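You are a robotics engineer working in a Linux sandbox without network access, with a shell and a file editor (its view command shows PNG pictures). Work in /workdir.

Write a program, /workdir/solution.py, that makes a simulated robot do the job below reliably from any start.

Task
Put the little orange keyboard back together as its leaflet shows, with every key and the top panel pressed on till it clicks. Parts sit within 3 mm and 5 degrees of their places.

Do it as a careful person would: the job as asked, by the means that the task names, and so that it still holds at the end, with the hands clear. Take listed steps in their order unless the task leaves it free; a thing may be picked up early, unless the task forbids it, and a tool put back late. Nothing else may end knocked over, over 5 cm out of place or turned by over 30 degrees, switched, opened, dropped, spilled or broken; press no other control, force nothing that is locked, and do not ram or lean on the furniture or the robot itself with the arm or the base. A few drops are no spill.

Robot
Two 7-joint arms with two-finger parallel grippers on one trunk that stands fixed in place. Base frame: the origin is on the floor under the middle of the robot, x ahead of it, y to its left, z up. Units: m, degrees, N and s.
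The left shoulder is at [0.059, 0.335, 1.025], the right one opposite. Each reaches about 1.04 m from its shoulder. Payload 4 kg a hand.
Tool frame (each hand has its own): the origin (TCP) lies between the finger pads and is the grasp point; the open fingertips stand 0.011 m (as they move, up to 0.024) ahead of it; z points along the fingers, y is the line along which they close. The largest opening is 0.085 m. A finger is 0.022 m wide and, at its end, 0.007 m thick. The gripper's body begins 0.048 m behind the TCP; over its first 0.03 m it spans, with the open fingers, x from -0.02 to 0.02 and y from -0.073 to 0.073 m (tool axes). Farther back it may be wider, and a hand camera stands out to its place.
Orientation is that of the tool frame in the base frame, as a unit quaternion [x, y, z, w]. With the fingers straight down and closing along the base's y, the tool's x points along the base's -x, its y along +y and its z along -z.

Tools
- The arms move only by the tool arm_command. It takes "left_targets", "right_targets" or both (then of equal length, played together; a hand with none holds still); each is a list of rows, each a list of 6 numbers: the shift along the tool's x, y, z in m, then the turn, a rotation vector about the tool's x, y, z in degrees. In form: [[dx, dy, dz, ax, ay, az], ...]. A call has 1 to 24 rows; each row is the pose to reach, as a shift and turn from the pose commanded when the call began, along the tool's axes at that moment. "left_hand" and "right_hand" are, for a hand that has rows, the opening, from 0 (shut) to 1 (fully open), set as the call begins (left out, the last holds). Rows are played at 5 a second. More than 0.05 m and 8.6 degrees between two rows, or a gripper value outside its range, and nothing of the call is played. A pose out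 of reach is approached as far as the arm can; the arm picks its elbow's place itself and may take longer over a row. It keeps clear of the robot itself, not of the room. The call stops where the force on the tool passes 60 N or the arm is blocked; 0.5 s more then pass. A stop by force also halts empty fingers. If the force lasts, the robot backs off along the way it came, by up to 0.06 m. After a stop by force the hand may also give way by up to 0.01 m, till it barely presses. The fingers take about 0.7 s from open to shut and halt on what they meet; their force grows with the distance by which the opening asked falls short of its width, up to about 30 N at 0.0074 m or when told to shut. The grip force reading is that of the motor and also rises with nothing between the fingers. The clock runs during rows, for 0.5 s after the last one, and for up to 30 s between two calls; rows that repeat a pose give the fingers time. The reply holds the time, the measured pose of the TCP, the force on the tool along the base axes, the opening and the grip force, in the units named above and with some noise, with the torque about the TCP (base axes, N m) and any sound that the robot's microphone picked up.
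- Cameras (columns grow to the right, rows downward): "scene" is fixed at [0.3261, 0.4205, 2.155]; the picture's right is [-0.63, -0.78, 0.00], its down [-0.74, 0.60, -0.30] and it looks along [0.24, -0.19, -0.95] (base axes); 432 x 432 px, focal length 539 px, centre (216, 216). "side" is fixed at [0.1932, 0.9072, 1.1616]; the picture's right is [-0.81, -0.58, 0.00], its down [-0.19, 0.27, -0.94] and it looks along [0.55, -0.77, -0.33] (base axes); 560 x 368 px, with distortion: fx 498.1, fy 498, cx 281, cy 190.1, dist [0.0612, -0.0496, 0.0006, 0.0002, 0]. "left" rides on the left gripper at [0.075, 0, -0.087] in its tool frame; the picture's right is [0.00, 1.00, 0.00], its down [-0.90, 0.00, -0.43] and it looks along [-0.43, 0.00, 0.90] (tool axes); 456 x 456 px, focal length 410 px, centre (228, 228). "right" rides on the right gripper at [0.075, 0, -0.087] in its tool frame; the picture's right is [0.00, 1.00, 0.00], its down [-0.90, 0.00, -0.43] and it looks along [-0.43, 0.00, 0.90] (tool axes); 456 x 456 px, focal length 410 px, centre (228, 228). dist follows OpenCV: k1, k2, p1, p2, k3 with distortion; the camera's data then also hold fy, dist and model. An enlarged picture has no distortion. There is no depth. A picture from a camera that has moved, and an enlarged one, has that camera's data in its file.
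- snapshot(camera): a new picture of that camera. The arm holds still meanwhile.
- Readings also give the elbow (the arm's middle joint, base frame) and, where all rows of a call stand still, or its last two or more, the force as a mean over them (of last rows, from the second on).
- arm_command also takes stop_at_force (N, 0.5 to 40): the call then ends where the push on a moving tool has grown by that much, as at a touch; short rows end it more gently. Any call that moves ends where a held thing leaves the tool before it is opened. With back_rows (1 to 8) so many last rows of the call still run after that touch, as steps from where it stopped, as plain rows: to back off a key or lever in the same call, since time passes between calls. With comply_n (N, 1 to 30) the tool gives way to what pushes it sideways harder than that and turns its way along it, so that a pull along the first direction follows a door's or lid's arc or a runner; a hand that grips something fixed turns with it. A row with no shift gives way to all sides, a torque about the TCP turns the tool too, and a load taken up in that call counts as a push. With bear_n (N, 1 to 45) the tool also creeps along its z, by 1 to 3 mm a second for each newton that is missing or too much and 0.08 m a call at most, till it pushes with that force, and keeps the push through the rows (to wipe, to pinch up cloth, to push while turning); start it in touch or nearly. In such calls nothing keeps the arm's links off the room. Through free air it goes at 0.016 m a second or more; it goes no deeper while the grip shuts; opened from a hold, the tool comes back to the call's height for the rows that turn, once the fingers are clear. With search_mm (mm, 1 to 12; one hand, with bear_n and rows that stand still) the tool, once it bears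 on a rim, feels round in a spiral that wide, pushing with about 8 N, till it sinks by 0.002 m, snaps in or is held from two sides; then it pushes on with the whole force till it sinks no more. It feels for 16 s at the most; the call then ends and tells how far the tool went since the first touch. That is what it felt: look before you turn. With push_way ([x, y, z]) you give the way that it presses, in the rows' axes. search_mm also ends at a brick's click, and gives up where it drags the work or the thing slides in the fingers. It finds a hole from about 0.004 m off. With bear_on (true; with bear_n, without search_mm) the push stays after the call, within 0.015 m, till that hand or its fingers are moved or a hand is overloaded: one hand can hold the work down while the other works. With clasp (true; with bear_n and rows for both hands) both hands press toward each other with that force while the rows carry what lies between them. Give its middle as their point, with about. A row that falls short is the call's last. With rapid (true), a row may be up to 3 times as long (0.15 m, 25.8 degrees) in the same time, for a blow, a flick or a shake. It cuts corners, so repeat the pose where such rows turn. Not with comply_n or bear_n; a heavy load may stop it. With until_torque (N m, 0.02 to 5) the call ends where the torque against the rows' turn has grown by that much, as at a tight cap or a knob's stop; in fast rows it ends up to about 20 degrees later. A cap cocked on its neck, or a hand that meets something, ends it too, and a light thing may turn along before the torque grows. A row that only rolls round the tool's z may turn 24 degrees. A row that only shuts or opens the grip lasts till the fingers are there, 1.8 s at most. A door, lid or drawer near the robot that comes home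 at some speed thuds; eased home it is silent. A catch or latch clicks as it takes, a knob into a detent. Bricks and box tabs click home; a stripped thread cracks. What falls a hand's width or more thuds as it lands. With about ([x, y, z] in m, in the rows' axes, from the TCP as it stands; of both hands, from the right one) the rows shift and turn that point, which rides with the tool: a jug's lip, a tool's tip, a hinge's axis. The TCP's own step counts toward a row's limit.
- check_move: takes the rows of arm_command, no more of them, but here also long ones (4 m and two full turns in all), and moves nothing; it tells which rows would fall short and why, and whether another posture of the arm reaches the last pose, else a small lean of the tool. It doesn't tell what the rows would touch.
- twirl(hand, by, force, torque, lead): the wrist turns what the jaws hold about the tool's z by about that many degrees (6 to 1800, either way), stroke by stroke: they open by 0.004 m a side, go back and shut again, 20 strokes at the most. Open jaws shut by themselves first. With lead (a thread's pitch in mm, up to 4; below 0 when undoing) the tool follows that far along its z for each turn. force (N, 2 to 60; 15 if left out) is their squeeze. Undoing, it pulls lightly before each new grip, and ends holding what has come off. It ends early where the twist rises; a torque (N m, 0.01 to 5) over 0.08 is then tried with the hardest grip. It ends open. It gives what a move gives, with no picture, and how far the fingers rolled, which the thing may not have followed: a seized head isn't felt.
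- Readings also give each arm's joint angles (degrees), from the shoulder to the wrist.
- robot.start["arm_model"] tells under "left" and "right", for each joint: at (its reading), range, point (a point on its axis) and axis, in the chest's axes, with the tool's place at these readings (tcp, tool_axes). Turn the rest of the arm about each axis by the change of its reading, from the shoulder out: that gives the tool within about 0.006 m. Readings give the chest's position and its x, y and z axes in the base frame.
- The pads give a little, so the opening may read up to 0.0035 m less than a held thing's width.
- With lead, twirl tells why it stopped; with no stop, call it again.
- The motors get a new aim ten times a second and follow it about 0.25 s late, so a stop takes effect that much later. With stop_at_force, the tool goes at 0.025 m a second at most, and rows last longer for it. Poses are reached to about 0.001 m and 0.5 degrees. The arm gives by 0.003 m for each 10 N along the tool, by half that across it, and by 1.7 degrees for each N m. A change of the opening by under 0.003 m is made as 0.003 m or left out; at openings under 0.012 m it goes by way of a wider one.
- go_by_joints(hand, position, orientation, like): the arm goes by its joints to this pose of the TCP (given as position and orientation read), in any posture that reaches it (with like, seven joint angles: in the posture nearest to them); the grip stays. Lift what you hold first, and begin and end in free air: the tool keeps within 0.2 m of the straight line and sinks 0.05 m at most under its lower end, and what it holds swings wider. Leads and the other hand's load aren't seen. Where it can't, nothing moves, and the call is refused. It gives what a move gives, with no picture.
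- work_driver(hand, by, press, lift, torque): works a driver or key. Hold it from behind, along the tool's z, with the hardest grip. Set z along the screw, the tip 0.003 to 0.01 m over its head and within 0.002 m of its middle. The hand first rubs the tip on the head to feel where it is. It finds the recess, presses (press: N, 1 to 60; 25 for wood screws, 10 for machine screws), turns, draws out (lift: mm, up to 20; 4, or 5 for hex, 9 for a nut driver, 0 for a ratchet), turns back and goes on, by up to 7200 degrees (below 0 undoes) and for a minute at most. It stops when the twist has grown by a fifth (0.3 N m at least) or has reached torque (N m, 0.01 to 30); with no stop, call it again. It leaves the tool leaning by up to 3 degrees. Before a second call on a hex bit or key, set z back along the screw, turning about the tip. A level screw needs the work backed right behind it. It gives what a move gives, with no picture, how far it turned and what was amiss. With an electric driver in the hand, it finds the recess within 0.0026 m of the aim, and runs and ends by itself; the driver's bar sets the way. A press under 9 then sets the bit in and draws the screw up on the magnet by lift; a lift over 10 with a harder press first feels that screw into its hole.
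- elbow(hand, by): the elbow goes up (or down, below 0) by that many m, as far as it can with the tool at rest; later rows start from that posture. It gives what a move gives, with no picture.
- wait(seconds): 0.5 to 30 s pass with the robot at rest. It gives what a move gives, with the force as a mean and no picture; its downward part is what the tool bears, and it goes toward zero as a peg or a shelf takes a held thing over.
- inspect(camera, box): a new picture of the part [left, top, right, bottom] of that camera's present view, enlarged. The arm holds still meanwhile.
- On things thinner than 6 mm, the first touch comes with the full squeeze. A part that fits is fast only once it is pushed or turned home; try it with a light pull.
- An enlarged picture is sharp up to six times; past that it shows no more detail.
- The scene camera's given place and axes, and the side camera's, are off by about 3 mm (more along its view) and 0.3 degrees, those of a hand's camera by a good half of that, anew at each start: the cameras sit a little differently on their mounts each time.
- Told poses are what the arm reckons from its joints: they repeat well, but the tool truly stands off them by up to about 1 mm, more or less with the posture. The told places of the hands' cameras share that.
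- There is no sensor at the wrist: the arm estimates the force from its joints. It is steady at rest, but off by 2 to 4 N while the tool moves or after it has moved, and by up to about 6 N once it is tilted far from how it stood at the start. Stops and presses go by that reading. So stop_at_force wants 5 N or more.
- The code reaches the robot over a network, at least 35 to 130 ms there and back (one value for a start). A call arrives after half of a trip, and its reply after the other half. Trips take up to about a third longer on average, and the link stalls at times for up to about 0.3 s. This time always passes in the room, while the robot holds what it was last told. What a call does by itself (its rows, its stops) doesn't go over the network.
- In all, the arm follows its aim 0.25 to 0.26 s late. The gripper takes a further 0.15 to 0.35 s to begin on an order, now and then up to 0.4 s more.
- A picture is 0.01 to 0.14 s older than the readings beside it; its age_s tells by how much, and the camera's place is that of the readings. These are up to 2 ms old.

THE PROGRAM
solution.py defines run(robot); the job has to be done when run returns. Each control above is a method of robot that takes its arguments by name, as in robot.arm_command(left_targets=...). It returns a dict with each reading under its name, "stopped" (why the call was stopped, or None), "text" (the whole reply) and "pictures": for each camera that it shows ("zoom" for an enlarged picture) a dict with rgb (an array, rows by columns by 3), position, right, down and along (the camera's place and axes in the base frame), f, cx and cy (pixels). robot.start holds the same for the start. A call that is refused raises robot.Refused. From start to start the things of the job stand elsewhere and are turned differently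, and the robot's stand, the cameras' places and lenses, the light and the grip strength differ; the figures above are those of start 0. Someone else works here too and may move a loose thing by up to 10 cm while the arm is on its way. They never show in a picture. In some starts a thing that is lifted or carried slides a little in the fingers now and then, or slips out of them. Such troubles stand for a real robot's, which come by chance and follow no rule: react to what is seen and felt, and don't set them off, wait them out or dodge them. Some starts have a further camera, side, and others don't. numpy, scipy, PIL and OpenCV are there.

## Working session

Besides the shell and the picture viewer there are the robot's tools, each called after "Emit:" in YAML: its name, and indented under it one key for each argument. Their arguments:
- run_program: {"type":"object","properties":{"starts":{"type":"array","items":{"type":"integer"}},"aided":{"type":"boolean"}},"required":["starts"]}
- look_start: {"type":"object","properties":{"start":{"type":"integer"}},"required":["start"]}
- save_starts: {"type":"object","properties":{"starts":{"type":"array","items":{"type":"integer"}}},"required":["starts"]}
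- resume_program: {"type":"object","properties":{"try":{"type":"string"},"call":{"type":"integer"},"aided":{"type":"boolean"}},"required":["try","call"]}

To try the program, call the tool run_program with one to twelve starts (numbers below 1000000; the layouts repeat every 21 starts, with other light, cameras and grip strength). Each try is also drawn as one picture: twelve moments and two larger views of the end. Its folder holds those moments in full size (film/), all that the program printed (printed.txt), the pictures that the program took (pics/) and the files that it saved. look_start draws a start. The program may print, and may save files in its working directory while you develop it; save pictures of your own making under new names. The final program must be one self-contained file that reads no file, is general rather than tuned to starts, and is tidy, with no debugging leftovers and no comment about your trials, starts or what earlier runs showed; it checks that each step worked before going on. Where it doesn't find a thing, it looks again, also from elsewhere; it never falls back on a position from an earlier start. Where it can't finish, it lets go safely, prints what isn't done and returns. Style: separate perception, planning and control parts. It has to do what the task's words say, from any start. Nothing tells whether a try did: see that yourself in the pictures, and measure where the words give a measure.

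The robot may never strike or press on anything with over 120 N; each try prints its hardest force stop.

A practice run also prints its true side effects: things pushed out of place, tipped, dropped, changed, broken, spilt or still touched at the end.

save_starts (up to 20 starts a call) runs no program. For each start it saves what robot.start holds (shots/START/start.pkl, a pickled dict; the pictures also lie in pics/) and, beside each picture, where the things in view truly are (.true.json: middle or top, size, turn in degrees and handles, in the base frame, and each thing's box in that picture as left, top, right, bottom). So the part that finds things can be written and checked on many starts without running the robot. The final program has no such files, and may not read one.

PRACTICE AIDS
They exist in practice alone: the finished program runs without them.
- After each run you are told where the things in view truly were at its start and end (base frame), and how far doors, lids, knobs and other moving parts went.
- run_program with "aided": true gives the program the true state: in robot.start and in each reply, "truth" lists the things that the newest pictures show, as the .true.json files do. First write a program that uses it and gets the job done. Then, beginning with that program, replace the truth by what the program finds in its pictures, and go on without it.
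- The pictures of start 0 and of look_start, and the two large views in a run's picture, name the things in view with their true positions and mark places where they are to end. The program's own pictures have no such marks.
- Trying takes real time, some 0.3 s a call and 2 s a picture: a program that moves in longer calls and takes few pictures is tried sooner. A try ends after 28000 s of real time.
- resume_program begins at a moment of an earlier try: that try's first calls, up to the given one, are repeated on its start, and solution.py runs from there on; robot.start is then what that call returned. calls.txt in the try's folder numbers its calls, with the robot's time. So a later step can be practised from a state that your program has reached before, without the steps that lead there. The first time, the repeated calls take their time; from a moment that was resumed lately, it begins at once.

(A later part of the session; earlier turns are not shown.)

```bash
cd /workdir; wc -l src/*.py w/bak/src_c/*.py; cat src/00_head.py; cat src/10_shapes.py
```

```text
   106 src/00_head.py
   225 src/10_shapes.py
   239 src/20_fit.py
   150 src/30_detect.py
   105 src/32_strays.py
   208 src/35_bench.py
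   414 src/40_plan.py
   174 src/50_control.py
   425 src/60_job.py
    15 src/90_run.py
    94 w/bak/src_c/00_head.py
   214 w/bak/src_c/10_shapes.py
   200 w/bak/src_c/20_fit.py
   150 w/bak/src_c/30_detect.py
   175 w/bak/src_c/35_bench.py
   313 w/bak/src_c/40_plan.py
   174 w/bak/src_c/50_control.py
   425 w/bak/src_c/60_job.py
    15 w/bak/src_c/90_run.py
  3821 total
"""Put the little keyboard together in the order of its leaflet.

The parts are found and measured with the hand cameras by fitting edge models to the pictures.
Each one is set on its pegs while the camera sees both part and case, and is then pressed home.

Parts of this file: geometry, the shapes of the things, perception, planning, control, the job.
Lengths are in metres and angles in degrees, except where a name or a comment says mm.
"""
import copy
import functools
import itertools

import cv2
import numpy as np
from scipy.optimize import least_squares
from scipy.spatial import ConvexHull
from scipy.spatial.transform import Rotation

MM = 0.001
WORK_MIDDLE = np.array([0.75, 0.08])     # about the middle of the table in front of the robot
USUAL_TABLE_HEIGHTS = (0.74, 0.72, 0.76, 0.70, 0.78, 0.68, 0.80)


# ======================================================================================
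# Geometry
# ======================================================================================

def turn(axis, degrees):
    """A turn about one axis, as a 4 x 4 pose."""
    pose = np.eye(4)
    pose[:3, :3] = Rotation.from_euler(axis, degrees, degrees=True).as_matrix()
    return pose


def shift(x=0.0, y=0.0, z=0.0):
    pose = np.eye(4)
    pose[:3, 3] = x, y, z
    return pose


def twist(step):
    """The pose for a shift and a rotation vector in radians."""
    pose = shift(*step[:3])
    pose[:3, :3] = Rotation.from_rotvec(step[3:]).as_matrix()
    return pose


def untwist(pose):
    return np.r_[pose[:3, 3], Rotation.from_matrix(pose[:3, :3]).as_rotvec()]


def inverse(pose):
    result = np.eye(4)
    result[:3, :3] = pose[:3, :3].T
    result[:3, 3] = -pose[:3, :3].T @ pose[:3, 3]
    return result


def apply(pose, points):
    return np.asarray(points, float) @ pose[:3, :3].T + pose[:3, 3]


def flat(x, y, z, yaw):
    return shift(x, y, z) @ turn("z", yaw)


def yaw_of(pose):
    return float(np.degrees(np.arctan2(pose[1, 0], pose[0, 0])))


def roll_of(pose):
    return float(np.degrees(np.arctan2(pose[2, 1], pose[2, 2])))


def pitch_of(pose):
    return float(np.degrees(-np.arcsin(pose[2, 0])))


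def grounded(pose, z):
    """The pose of a thing that rests on a level."""
    return flat(pose[0, 3], pose[1, 3], z, yaw_of(pose))


def raised(pose, by):
    return shift(0, 0, by) @ pose


def wrap(degrees):
    return (degrees + 180.0) % 360.0 - 180.0


def apart(one, other):
    """The distance and the angle between two poses."""
    step = untwist(inverse(one) @ other)
    return np.linalg.norm(step[:3]), np.degrees(np.linalg.norm(step[3:]))


def blend(start, end, share):
    """The pose a share of the way from start to end."""
    return start @ twist(untwist(inverse(start) @ end) * share)


def along_lines(pairs):
    """Points at most 4 mm apart on the lines between pairs of points."""
    return np.vstack([np.linspace(a, b, int(np.linalg.norm(np.subtract(a, b)) / (4 * MM)) + 2) for a, b in pairs])


# ======================================================================================
# The shapes of the things, in mm. Own axes: x to the keyboard's back, y to its left, z up,
# with the origin under the middle.
# ======================================================================================

def rectangle(x0, x1, y0, y1, z):
    return [(x0, y0, z), (x1, y0, z), (x1, y1, z), (x0, y1, z)]


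def block(x0, x1, y0, y1, z0, z1):
    return rectangle(x0, x1, y0, y1, z0) + rectangle(x0, x1, y0, y1, z1)


def circle(x, y, z, radius, corners=8):
    angles = np.arange(corners) * 2 * np.pi / corners
    reach = radius * (1 + 1 / np.cos(np.pi / corners)) / 2
    return [(x + reach * np.cos(a), y + reach * np.sin(a), z) for a in angles]


def loop(points):
    return list(zip(points, points[1:] + points[:1]))


class Shape:
    """Convex solids, which hide what is behind them, and the edges that show in a picture.

    patches are the outlines of what shows from above in the thing's own colour.
    all_round is the same thing with the edges that it takes to know it in any attitude.
    """

    def __init__(self, kind, solids, edges, colour, patches, spacing):
        self.kind, self.colour, self.all_round = kind, colour, self
        self.patches = [np.array(patch, float) * MM for patch in patches]
        self.solids = [np.array(solid, float) * MM for solid in solids]
        self.faces = [np.unique(ConvexHull(solid).equations.round(7), axis=0) for solid in self.solids]
        points, tangents, numbers = [], [], []
        for number, (start, end) in enumerate(np.array(edges, float).reshape(-1, 2, 3)):
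            length = np.linalg.norm(end - start)
            count = max(1, int(round(length / spacing)), min(4, int(length / 2.5)))
            margin = min(1.2 / length, 0.25)
            for share in margin + (np.arange(count) + 0.5) / count * (1 - 2 * margin):
                points.append((start + share * (end - start)) * MM)
                tangents.append((end - start) / length)
                numbers.append(number)
        self.points, self.tangents, self.numbers = np.array(points), np.array(tangents), np.array(numbers)

    @property
    def is_key(self):
        return self.colour in ("white", "black")

    @property
    def low(self):
        return np.vstack(self.solids).min(0)

    @property
    def high(self):
        return np.vstack(self.solids).max(0)

    def corners(self, pose):
        return apply(pose, block(*np.stack([self.low, self.high], axis=1).ravel()))

    def lowest(self, pose):
        """The height of the shape's lowest point at a pose."""
        return apply(pose, np.vstack([*self.solids, np.zeros(3)]))[:, 2].min()

    def outside(self, points):
        """About how far each point lies outside of the shape; below zero within it."""
        return np.min([(points @ faces[:, :3].T + faces[:, 3]).max(1) for faces in self.faces], axis=0)

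    def attitude(self, roll=0):
        """The pose that lays the shape's length along x, with its middle at the origin, and rolls it."""
        return turn("x", roll) @ turn("z", 90 * (self.high[1] > self.high[0])) @ shift(*-(self.low + self.high) / 2)

    def moved(self, pose):
        shape = copy.copy(self)
        shape.solids = [apply(pose, solid) for solid in self.solids]
        shape.patches = [apply(pose, patch) for patch in self.patches]
        shape.faces = [faces @ inverse(pose) for faces in self.faces]
        shape.points, shape.tangents = apply(pose, self.points), self.tangents @ pose[:3, :3].T
        return shape

    def joined(self, part):
        shape = copy.copy(self)
        shape.solids, shape.faces = self.solids + part.solids, self.faces + part.faces
        shape.points, shape.tangents = np.vstack([self.points, part.points]), np.vstack([self.tangents, part.tangents])
        shape.numbers, shape.all_round = np.r_[self.numbers, part.numbers + self.numbers.max() + 1], shape
        return shape


KEY_PITCH = 23.6
WHITE_Y = [(3.5 - n) * KEY_PITCH for n in range(8)]
BLACK_Y = [(3.0 - n) * KEY_PITCH for n in (0, 1, 3, 4, 5)]
BED_Z = 20.0        # the keys sit on this level of the case
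PEG_Z = 29.5        # the tops of their pegs
DECK_Z = 37.0       # the top panel sits on this level


def white_key(kind, left_notch, right_notch):
    half, narrow, shoulder = 11.1, 5.2, -25.0
    left, right = (narrow if left_notch else half), (-narrow if right_notch else -half)
    plan = [(-70, -half)] + [(shoulder, -half), (shoulder, right)] * right_notch + [(70, right), (70, left)]
    plan += [(shoulder, left), (shoulder, half)] * left_notch + [(-70, half)]
    top, base = ([(x, y, z) for x, y in plan] for z in (16, 0))
    solids = [block(-70, shoulder, -half, half, 0, 16), block(-70, 70, right, left, 0, 16)]
    shape = Shape(kind, solids, loop(top), "white", [top], spacing=2.0)
    holes = [edge for x in (-48, 59) for edge in loop(rectangle(x - 3.3, x + 3.3, -2.3, 2.3, 0))]
    shape.all_round = Shape(kind, solids, loop(top) + loop(base) + [*zip(top, base)] + holes, "white", [top], 3.0)
    return shape


def black_key():
    top, waist = rectangle(-40.9, 25, -3.95, 3.95, 26.2), rectangle(-46.3, 25, -5.35, 5.35, 15.8)
    body, tail = block(-46.3, 46.3, -5.35, 5.35, 0.7, 15.8), rectangle(25, 46.3, -5.35, 5.35, 15.8)
    edges = loop(top) + loop(tail)[:3] + loop(body[:4]) + loop(waist)[:1] + loop(waist)[2:]
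    shape = Shape("black key", [body, top + waist], edges, "black", [body[4:]], spacing=2.5)
    edges += [*zip(body[:4], body[4:]), *zip(top, waist)]
    shape.all_round = Shape("black key", [body, top + waist], edges, "black", [body[4:]], spacing=3.0)
    return shape


def contact_board():
    """Its x runs along it; it is the same from both ends."""
    domes = [circle(x, 0, 6.6, 4.55) + circle(x, 0, 10.5, 3.1) for x in np.arange(-6, 7) * 13.73]
    plate, strip = block(-92.3, 92.3, -16, 16, 0, 1.5), block(-90.2, 90.2, -6.5, 6.5, 0, 6.6)
    edges = loop(plate[4:]) + loop(strip[4:])
    for side in (-1, 1):
        edges += loop(circle(70.2 * side, 11.3 * side, 1.5, 2.6))
    for dome in domes:
        edges += loop(dome[8:])
    return Shape("board", [plate, strip] + domes, edges, "grey", [strip[4:]], spacing=4.0)


def top_panel():
    buttons = [block(-3.9, 15.9, y - 10.7, y + 10.7, 16.5, 18) for y in (-23.2, -51.2, -79.2)]
    body = block(-27.8, 27.8, -110, 110, 1.3, 16.5)
    edges = loop(body[4:]) + loop(body[:4])
    for button in buttons:
        edges += loop(button[4:])
    return Shape("panel", [body] + buttons, edges, "orange", [body[4:]], spacing=4.0)


def keyboard_case():
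    inner, outer, kink = 96.5, 110.0, 35.0
    solids = [block(-92.5, 92.5, -outer, outer, 0, 9), block(56.5, 92.5, -inner, inner, 0, DECK_Z),
              block(29.5, 56.5, -inner, inner, 0, BED_Z), block(-82.5, -19, -inner, inner, 0, BED_Z),
              block(-92.5, -87.5, -inner, inner, 0, BED_Z)]
    across = [(92.5, DECK_Z), (56.5, DECK_Z), (56.5, BED_Z), (29.5, BED_Z), (29.5, 9), (-19, BED_Z),
              (-72, BED_Z), (-80.5, BED_Z), (-92.5, BED_Z), (-92.5, 0)]
    edges = [((x, -inner, z), (x, inner, z)) for x, z in across]
    profile = [(-92.5, 23), (kink, DECK_Z), (92.5, DECK_Z)]
    for side in (-1, 1):
        walls = (side * inner, side * outer)
        solids.append([(x, y, z) for x, z in profile + [(92.5, 0), (-92.5, 0)] for y in walls])
        for y in walls:
            line = [(x, y, z) for x, z in profile]
            edges += zip(line, line[1:])
        edges += [((x0, walls[0], BED_Z), (x1, walls[0], BED_Z)) for x0, x1 in ((-82.5, -19), (29.5, 56.5))]
        post = circle(74.5, side * 80, DECK_Z, 4) + circle(74.5, side * 80, 47, 2.65)
        solids.append(post)
        edges += loop(post[:8]) + loop(post[8:])
    pegs = [(-63.5, y) for y in WHITE_Y] + [(-26.5, y) for y in BLACK_Y] + [(43.5, y) for y in WHITE_Y + BLACK_Y]
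    for x, y in pegs:
        tip = rectangle(x - 2, x + 2, y - 0.8, y + 0.8, PEG_Z)
        solids.append(block(x - 3, x + 3, y - 2, y + 2, BED_Z, 26.5) + tip)
        edges += loop(tip) + loop(rectangle(x - 3, x + 3, y - 2, y + 2, 26.5))
    frame = [rectangle(56.5, 92.5, -outer, outer, 32), rectangle(-92.5, -87, -outer, outer, 32)]
    frame += [rectangle(-92.5, 92.5, side * inner, side * outer, 32) for side in (-1, 1)]
    return Shape("case", solids, edges, "orange", frame, spacing=5.0)


SHAPES = {shape.kind: shape for shape in (
    keyboard_case(), top_panel(), white_key("C key", False, True), white_key("D key", True, True),
    white_key("E key", True, False), white_key("end key", False, False), contact_board(), black_key())}
WHITE_KEYS = ("C key", "D key", "E key", "end key")


def white_places(*numbers):
    return [flat(-15.5 * MM, WHITE_Y[n] * MM, BED_Z * MM, 0) for n in numbers]


# The steps of the leaflet: a kind of part, and its places in the case.
LEAFLET = [
    ("board", [flat(5.2 * MM, 0, 9 * MM, 90)]),
    ("black key", [flat(8 * MM, y * MM, BED_Z * MM, 0) for y in BLACK_Y]),
    ("C key", white_places(0, 3)),
    ("D key", white_places(1, 4, 5)),
    ("E key", white_places(2, 6)),
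    ("end key", white_places(7)),
    ("panel", [flat(64.5 * MM, 0, DECK_Z * MM, 0)]),
]

PAD_HALF = 0.011        # half a finger's width
PAD_THICK = 0.007
WIDEST = 0.085
WRIST_BACK = 0.3095     # from the TCP back to the wrist
CAMERA_MOUNT = shift(0.075, 0, -0.087) @ turn("y", -25.42) @ turn("z", 90)


def fingertip(opening):
    """How far the fingertips stand ahead of the TCP; they swing on links."""
    return np.sqrt(0.057 ** 2 - ((opening - 0.011) / 2) ** 2) - 0.0328


def finger_solids(opening):
    """The fingers and their links in the tool frame, as the corners of convex solids."""
    tip, inner = fingertip(opening), opening / 2
    one = [block(-PAD_HALF, PAD_HALF, inner, inner + PAD_THICK, tip - 0.038, tip),
           block(-0.008, 0.008, inner + 0.006, inner + 0.014, tip - 0.045, tip - 0.0065),
           rectangle(-0.014, 0.014, inner + 0.002, inner + 0.042, tip - 0.042)
           + rectangle(-0.02, 0.02, 0.008, 0.07, -0.06)]
    return [np.array(solid) * (1, side, 1) for solid in one for side in (-1, 1)]


def finger_pads(opening):
    """The edges of the two pads that a hand's camera sees, in the tool frame."""
    tip, inner, half = fingertip(opening) / MM, opening / MM / 2, 10.9
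    solids, edges = [], []
    for side in (-1, 1):
        face, seam, back = side * (inner + 0.05), side * (inner + 1.55), side * (inner + 6.67)
        solids.append(block(-9, 9, face + side, back - side, tip - 30, tip - 6))
        edges += [((x, y, tip - 6), (x, y, tip - 33)) for x, y in ((half, seam), (half, back), (-half, face))]
        edges += [((half, seam, z), (half, back, z)) for z in (tip - 3.4, tip - 37.45)]
        edges.append(((8, face, tip), (-8, face, tip)))
    return Shape("pads", solids, edges, "grey", [], spacing=2.0)
```

```bash
cd /workdir; cat src/20_fit.py; cat src/30_detect.py
```

```text
# ======================================================================================
# Perception
# ======================================================================================

class View:
    """A picture of a hand camera, with the camera's pose and the pixels that the fingers hide."""

    def __init__(self, picture, tool, mount, opening):
        self.tool, self.pose, self.opening = tool, tool @ mount, opening
        self.rgb = picture["rgb"].astype(np.float32)
        self.f = float(picture["f"])
        self.centre = np.array([picture["cx"], picture["cy"]]) - 0.5
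        if picture.get("dist") is not None:
            lens = np.array([[self.f, 0, self.centre[0]], [0, picture["fy"], self.centre[1]], [0, 0, 1]])
            square = lens.copy()
            square[1, 1] = self.f
            self.rgb = cv2.undistort(self.rgb, lens, np.array(picture["dist"], float), None, square)
        self.smooth = cv2.GaussianBlur(self.rgb, (0, 0), 0.6)
        hidden = np.zeros(self.rgb.shape[:2], np.uint8)
        for solid in finger_solids(opening):
            pixels = self.project(apply(tool, solid))
            cv2.fillConvexPoly(hidden, cv2.convexHull(pixels.round().astype(np.int32)), 1)
        margin = 2 * int(self.f * 0.01) + 1
        self.free = 1 - cv2.dilate(hidden, cv2.getStructuringElement(cv2.MORPH_ELLIPSE, (margin, margin)))

    def project(self, points):
        local = apply(inverse(self.pose), points)
        return self.centre + self.f * local[..., :2] / np.maximum(local[..., 2:], 1e-3)

    def on_level(self, pixels, z):
        """Where the rays through these pixels meet a level plane."""
        slopes = (np.asarray(pixels, float) - self.centre) / self.f
        rays = np.concatenate([slopes, np.ones_like(slopes[..., :1])], axis=-1) @ self.pose[:3, :3].T
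        return self.pose[:3, 3] + rays * (z - self.pose[2, 3]) / np.minimum(rays[..., 2:], -1e-3)

    def shows(self, pixels, border=3):
        height, width = self.free.shape
        x, y = np.moveaxis(np.round(pixels).astype(int), -1, 0)
        inside = (x >= border) & (y >= border) & (x < width - border) & (y < height - border)
        return inside & (self.free[y.clip(0, height - 1), x.clip(0, width - 1)] > 0)


def sample(image, pixels):
    pixels = pixels.astype(np.float32)
    return cv2.remap(image, pixels[..., 0], pixels[..., 1], cv2.INTER_LINEAR, borderMode=cv2.BORDER_REPLICATE)


def hidden_by(points, eye, bodies):
    """Which of the points lie behind one of the bodies, given as (shape, pose), seen from the eye."""
    hidden = np.zeros(len(points), bool)
    for shape, pose in bodies:
        ends, start = apply(inverse(pose), points), apply(inverse(pose), eye)
        for faces in shape.faces:
            at_eye = faces[:, :3] @ start + faces[:, 3] + 0.1 * MM
            at_end = ends @ faces[:, :3].T + faces[:, 3] + 0.1 * MM
            share = at_eye / np.where(at_eye == at_end, 1e-12, at_eye - at_end)
            enters = np.where((at_eye > 0) & (at_end <= 0), share, 0).max(1)
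            leaves = np.where((at_eye <= 0) & (at_end > 0), share, 1).min(1)
            hidden |= (enters < leaves) & ~((at_eye > 0) & (at_end > 0)).any(1)
    return hidden


class Edges:
    """Points on the edges of a shape, as far as a view shows them; others are bodies that may hide them."""

    STEP = 0.5      # pixels between the samples across an edge

    def __init__(self, view, shape, pose, others=()):
        self.view = view
        keep = view.shows(view.project(apply(pose, shape.points)))
        self.share_in_view = keep.mean()
        keep[keep] = ~hidden_by(apply(pose, shape.points[keep]), view.pose[:3, 3], [(shape, pose), *others])
        self.points, self.tangents = shape.points[keep], shape.tangents[keep]
        self.counts = np.bincount(shape.numbers[keep])[shape.numbers[keep]]     # of the points on each one's edge

    def lay(self, pose):
        """The points' pixels, and the directions along and across their edges there."""
        pixels = self.view.project(apply(pose, self.points))
        along = self.view.project(apply(pose, self.points + 1e-4 * self.tangents)) - pixels
        along /= np.linalg.norm(along, axis=1, keepdims=True) + 1e-12
        return pixels, along, np.stack([-along[:, 1], along[:, 0]], axis=1)

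    def slopes(self, pose):
        """By how many pixels a twist of the shape moves each point across its edge."""
        across, to_camera = self.lay(pose)[2], inverse(self.view.pose) @ pose
        local = apply(to_camera, self.points)
        slope = np.column_stack([across, -(across * local[:, :2]).sum(1) / local[:, 2]]) * self.view.f / local[:, 2:]
        slope = slope @ to_camera[:3, :3]
        return np.hstack([slope, np.cross(self.points, slope)])

    def contrast(self, pose, offsets):
        """The colour change per pixel, relative to the brightness, on a line across each point."""
        pixels, along, across = self.lay(pose)
        offsets = np.r_[offsets[0] - self.STEP, offsets, offsets[-1] + self.STEP]
        line = pixels[:, None] + offsets[None, :, None] * across[:, None]
        colours = sum(sample(self.view.smooth, line + side * along[:, None]) for side in (-1.5, 0, 1.5)) / 3
        change = np.linalg.norm(colours[:, 2:] - colours[:, :-2], axis=2) / (2 * self.STEP)
        return change / (cv2.GaussianBlur(colours[:, 1:-1].mean(2), (49, 1), 8) + 60)


class EdgeModel:
    """The edges of a shape in one view or in several."""

    def __init__(self, views, shape, pose, others):
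        every = [Edges(view, shape, pose, others) for view in views]
        self.share_in_view = max(edges.share_in_view for edges in every)
        self.counts = np.concatenate([edges.counts for edges in every])
        self.shown = [edges for edges in every if len(edges.points)]

    def slopes(self, pose):
        return np.vstack([edges.slopes(pose) for edges in self.shown])

    def contrast(self, pose, reach):
        offsets = np.arange(-reach, reach + Edges.STEP / 2, Edges.STEP)
        return np.vstack([edges.contrast(pose, offsets) for edges in self.shown]), offsets

    def search(self, pose, spans, most=4):
        """The best distinct poses on a grid of twists; spans gives the half range of each of the six."""
        slopes = self.slopes(pose)
        effect = np.sqrt((slopes ** 2).max(0)) * spans
        cell = 1.5
        while np.prod(2 * np.ceil(effect / cell) + 1) > 30000:
            cell *= 1.15
        counts = np.ceil(effect / cell)
        steps = [np.linspace(-span, span, 2 * int(count) + 1) for span, count in zip(spans, counts)]
        grid = np.stack(np.meshgrid(*steps, indexing="ij"), axis=-1).reshape(-1, 6)
        reach = int(min(effect.sum(), 80)) + 2
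        contrast, _ = self.contrast(pose, reach)
        strength = cv2.GaussianBlur((contrast / (contrast + 0.08)).astype(np.float32), (0, 1), cell)
        weights = self.counts ** -0.3
        scores = np.zeros(len(grid))
        for row, slope, weight in zip(strength, slopes, weights):
            scores += weight * row.take(((grid @ slope + reach) / Edges.STEP + 0.5).astype(int), mode="clip")
        poses, enough = [], 0.8 * scores.max()
        while len(poses) < most and scores.max() >= enough:
            best = grid[scores.argmax()]
            poses.append(pose @ twist(best))
            moments = slopes.T @ (slopes * weights[:, None]) / weights.sum()
            scores[(((grid - best) @ moments) * (grid - best)).sum(1) < (1.5 * cell) ** 2] = -1
        return poses

    def measure(self, pose, reach):
        """How far from each point the picture's edge lies, and how clear it is."""
        contrast, offsets = self.contrast(pose, reach + 1)
        middle = contrast[:, 1:-1]
        peaks = (middle >= contrast[:, :-2]) & (middle > contrast[:, 2:])
        best = (peaks * np.sqrt(middle) * np.exp(-0.5 * (offsets[1:-1] / reach) ** 2)).argmax(1)
        rows = np.arange(len(best))
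        before, top, after = (contrast[rows, best + n] for n in range(3))
        fine = 0.5 * (after - before) / np.maximum(2 * top - before - after, 1e-6)
        clear = peaks[rows, best] * np.clip((top - 0.02) / 0.06, 0, 1)
        return offsets[best + 1] + Edges.STEP * fine.clip(-1, 1), clear


class Thing:
    """A shape at a pose.

    support is the share of its visible edges that the pictures bore out, and evidence the weight of
    those edges less that of the others.
    """

    def __init__(self, shape, pose, support=0.0, share_in_view=0.0, evidence=0.0):
        self.shape, self.kind, self.pose = shape, shape.kind, pose
        self.support, self.share_in_view, self.evidence = support, share_in_view, evidence

    def covers(self, point):
        local = apply(inverse(self.pose), point)[:2]
        return bool(np.all((local > self.shape.low[:2]) & (local < self.shape.high[:2])))


def bodies(things):
    return [(thing.shape, thing.pose) for thing in things]


def clearance(points, things):
    """How far the points stay from the things, up to 2 cm; below zero if they reach into one."""
    least = 0.02
    for thing in things:
        local = apply(inverse(thing.pose), points)
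        near = local[np.all((local > thing.shape.low - 0.02) & (local < thing.shape.high + 0.02), axis=1)]
        least = thing.shape.outside(near).min(initial=least)
    return least


def per_axis(x, y, z, roll, pitch, yaw):
    """Six tolerances, given in mm and degrees, as a twist."""
    return np.r_[np.array([x, y, z]) * MM, np.radians([roll, pitch, yaw])]


def refine(views, shape, pose, guess, spread, others):
    """Draw a shape's edges onto those of the pictures, starting from a pose, held lightly to the guess."""
    model = EdgeModel(views, shape, pose, others)
    if len(model.counts) < 12:
        return Thing(shape, pose)
    stiffness = np.diag(1 / spread ** 2)
    per_mm = MM * views[0].f / np.linalg.norm(pose[:3, 3] - views[0].pose[:3, 3])
    widest, narrowest = max(3.0, 1.3 * per_mm), max(1.2, 0.5 * per_mm)
    for reach in np.geomspace(widest, narrowest, 6).tolist() + [narrowest]:
        (offsets, clear), slopes = model.measure(pose, reach), model.slopes(pose)
        weights = clear / (1 + (offsets / (0.4 * reach)) ** 2) / 1.2 ** 2
        normal = slopes.T @ (slopes * weights[:, None]) + stiffness
        pull = slopes.T @ (weights * offsets) - stiffness @ untwist(inverse(guess) @ pose)
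        pose = pose @ twist(np.linalg.solve(normal, pull))
    offsets, clear = model.measure(pose, 1.25 * narrowest)
    weights = model.counts ** -0.6
    support = np.average(np.minimum(2 * clear, 1) * (np.abs(offsets) < narrowest), weights=weights)
    return Thing(shape, pose, support, model.share_in_view, (2 * support - 1) * weights.sum())


def fit_pose(views, shape, guess, spread, spans=None, others=(), axes=np.eye(4)):
    """Fit the edges of a shape to some views, and give the thing that was seen.

    spread tells how far the pose is likely to be from the guess and spans how far to search,
    both along the axes, which are given in the thing's own; others are bodies that may hide it.
    """
    about_axes, guess = shape.moved(inverse(axes)), guess @ axes
    starts = [guess]
    if spans is not None:
        model = EdgeModel(views, about_axes, guess, others)
        starts = model.search(guess, spans) if len(model.counts) >= 12 else starts
    fits = [refine(views, about_axes, start, guess, spread, others) for start in starts]
    best = fits[np.argmax([fit.support - 0.01 * rank for rank, fit in enumerate(fits)])]
    return Thing(shape, best.pose @ inverse(axes), best.support, best.share_in_view, best.evidence)


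def told_mount(picture, tool):
    """Where a camera sits on its hand, by the robot's own account."""
    camera = shift(*picture["position"])
    camera[:3, :3] = Rotation.from_matrix(np.transpose([picture["right"], picture["down"], picture["along"]])).as_matrix()
    return inverse(tool) @ camera


def true_mount(picture, tool, opening):
    """Where a camera sits on its hand, judged by where the open finger pads show in a picture; or None."""
    view = View(picture, tool, told_mount(picture, tool), opening)
    view.free[:] = 1
    pads = fit_pose([view], finger_pads(opening), tool, per_axis(5, 5, 5, 0.02, 0.02, 0.02), per_axis(7, 6, 10, 0, 0, 0))
    return inverse(pads.pose) @ view.pose if pads.support > 0.8 else None


def colour_masks(view, table_z):
    """The pixels of each colour of thing, and of the bare table, judged against the table's own colour."""
    rows, columns = np.indices(view.free.shape)
    ground = view.on_level(np.stack([columns, rows], axis=-1), table_z)
    rgb = cv2.GaussianBlur(view.rgb, (0, 0), 0.9) + 4
    greenish = (view.free > 0) & (rgb[..., 1] > np.maximum(rgb[..., 0], rgb[..., 2]) * 0.97)
    near = np.linalg.norm(ground[..., :2] - WORK_MIDDLE, axis=-1) < 0.6
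    mat = np.median(rgb[greenish & near] if (greenish & near).sum() > 500 else rgb.reshape(-1, 3), axis=0)
    level = np.log(rgb / mat)
    red, blue, light = level[..., 0] - level[..., 1], level[..., 2] - level[..., 1], level.mean(2)
    bare = ((red < 0.07) & (blue > -0.15) & (np.abs(light + 0.2) < 0.65) & (view.free > 0)).astype(np.float32)
    light -= cv2.GaussianBlur(light * bare, (0, 0), 18) / (cv2.GaussianBlur(bare, (0, 0), 18) + 0.02)
    orange = (red > 0.45) & (blue < -0.1)
    white = (light > 0.33) & ~orange
    green = (red + blue < -0.22) & (red < -0.1) & (light > -0.9)
    black = ((light < -0.6) | (red > 0.09)) & ~orange & ~green & (light < 0.55)
    return {"orange": orange, "white": white, "black": black, "grey": white | black,
            "bare": ~(orange | white | green | black)}


class Plan:
    """A view laid out flat on a level, as a map whose rows run along x and columns along y."""

    CELL = 2 * MM

    def __init__(self, view, z, fineness=1):
        middle = view.on_level(view.centre, z)[:2]
        corners = view.on_level(view.centre * [[0, 0], [0, 2], [2, 0], [2, 2]], z)[:, :2]
        corners = corners.clip(middle - 0.45, middle + 0.45)
        self.origin = corners.min(0)
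        cells = np.moveaxis(np.indices((np.ptp(corners, axis=0) / self.CELL).astype(int) * fineness), 0, -1)
        cells = (cells + 0.5) / fineness - 0.5
        self.pixels = view.project(np.dstack([self.origin + cells * self.CELL, np.full(cells.shape[:2], z)]))
        self.seen = view.shows(self.pixels)

    def lay_out(self, mask):
        return sample(mask.astype(np.float32), self.pixels) * self.seen

    def fill(self, outline):
        mask = np.zeros(self.seen.shape, np.uint8)
        corners = (np.asarray(outline)[:, :2] - self.origin)[:, ::-1] / self.CELL
        return cv2.fillPoly(mask, [(corners * 16).round().astype(np.int32)], 1, shift=4) > 0


@functools.lru_cache(maxsize=None)
def stencil(shape, yaw):
    """Weights that add up to 1 on the shape's colour patches and take off for that colour around them."""
    radius = int(max(np.linalg.norm(patch[:, :2], axis=1).max() for patch in shape.patches) / Plan.CELL) + 5
    fine = np.zeros((4 * (2 * radius + 1),) * 2, np.uint8)
    for patch in shape.patches:
        corners = apply(turn("z", yaw), patch)[:, 1::-1] / Plan.CELL * 4 + len(fine) / 2 - 0.5
        cv2.fillPoly(fine, [corners.round().astype(np.int32)], 1)
    rim = cv2.dilate(fine, cv2.getStructuringElement(cv2.MORPH_ELLIPSE, (29, 29))) - fine
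    weights = fine / fine.sum() - 0.7 * rim / rim.sum()
    return 16 * cv2.resize(weights.astype(np.float32), None, fx=0.25, fy=0.25, interpolation=cv2.INTER_AREA)


def proposals(view, mask, shape, table_z, most=30):
    """Poses on the table at which the mask looks like the shape from above, the best first."""
    plan = Plan(view, table_z + shape.patches[0][0, 2])
    laid = plan.lay_out(mask)
    if laid.sum() < 50:
        return
    yaws = np.arange(-90, 90, 4)
    scores = np.array([cv2.filter2D(laid, -1, stencil(shape, yaw), borderType=cv2.BORDER_CONSTANT) for yaw in yaws])
    best, best_yaw = scores.max(0), yaws[scores.argmax(0)]
    for _ in range(most):
        cell = np.unravel_index(best.argmax(), best.shape)
        if best[cell] < 0.36:
            return
        pose = flat(*(plan.origin + np.array(cell) * plan.CELL), table_z, best_yaw[cell])
        best[plan.fill(apply(pose, rectangle(-0.04, 0.04, -0.011, 0.011, 0)))] = 0
        yield pose


ON_TABLE = per_axis(10, 10, 1, 0.25, 0.25, 5)


def brightness_step(view, shape, pose):
    """The share of a white key's outline at which the picture is clearly brighter inside than outside."""
    pixels, _, outward = Edges(view, shape, pose).lay(pose)
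    if len(pixels) == 0:
        return 0.0
    inside, outside = (sample(view.smooth, pixels[None] + side * outward).mean(2) + 20 for side in (-1.5, 1.5))
    return np.mean(np.minimum(np.log(inside / outside) / 0.3, 1))


def identify(view, shapes, guess, spans):
    """The thing of one of these shapes, lying either way round near the guess, that fits the view best."""
    things = []
    for shape in shapes:
        for about in (0, 180)[:1 if shape.kind in ("board", "end key") else 2]:
            thing = fit_pose([view], shape, guess @ turn("z", about), ON_TABLE, spans)
            if shape.colour == "white":
                thing.support = (thing.support + 2 * brightness_step(view, shape, thing.pose)) / 3
            things.append(thing)
    return max(things, key=lambda thing: thing.support)


def silhouette(view, shape, pose, margin=2):
    mask = np.zeros(view.free.shape, np.uint8)
    cv2.fillConvexPoly(mask, cv2.convexHull(view.project(shape.corners(pose)).round().astype(np.int32)), 1)
    return cv2.dilate(mask, np.ones((2 * margin + 1,) * 2, np.uint8)) > 0


def colour_share(view, mask, shape, pose):
    """How much of the shape's colour patches, as far as they are in view, the mask covers."""
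    patches = np.zeros(view.free.shape, np.uint8)
    for patch in shape.patches:
        cv2.fillPoly(patches, [view.project(apply(pose, patch)).round().astype(np.int32)], 1)
    return (patches & view.free & mask).sum() / max((patches & view.free).sum(), 1)


def free_sides(view, bare, shape, pose, margin):
    """How many of the shape's four sides show bare table beside them."""
    low, high = shape.low - margin, shape.high + margin
    count = 0
    for start, end in loop(rectangle(low[0], high[0], low[1], high[1], 0)):
        line = np.linspace(start, end, 14)[2:-2]
        pixels = view.project(apply(pose, [line, line + (0, 0, shape.high[2])]))
        count += (view.shows(pixels, 1) & (sample(bare.astype(np.float32), pixels) > 0.5)).any(0).mean() > 0.45
    return count


def detect(view, table_z, families, known=()):
    """The things that lie on the table in this view, apart from the known ones.

    families are lists of shapes that look alike.
    """
    masks = colour_masks(view, table_z)
    explained = np.zeros(view.free.shape, bool)
    for thing in known:
        explained |= silhouette(view, thing.shape, thing.pose)
    found = []
    for shapes in families:
        mask = masks[shapes[0].colour]
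        spans = per_axis(24 if shapes[0].colour == "orange" else 14, 8, 0, 0, 0, 4)
        for guess in proposals(view, mask & ~explained, shapes[0], table_z):
            if (any(thing.covers(guess[:3, 3]) for thing in [*known, *found])
                    or free_sides(view, masks["bare"], shapes[0], guess, 9 * MM) < 2):
                continue
            thing = identify(view, shapes, guess, spans)
            sides = free_sides(view, masks["bare"], thing.shape, thing.pose, 5 * MM)
            if (thing.support * thing.share_in_view > {4: 0.68, 3: 0.82, 2: 0.9}.get(sides, 1)
                    and colour_share(view, mask & ~explained, thing.shape, thing.pose) > 0.55):
                found.append(thing)
                explained |= silhouette(view, thing.shape, thing.pose)
    return found
```

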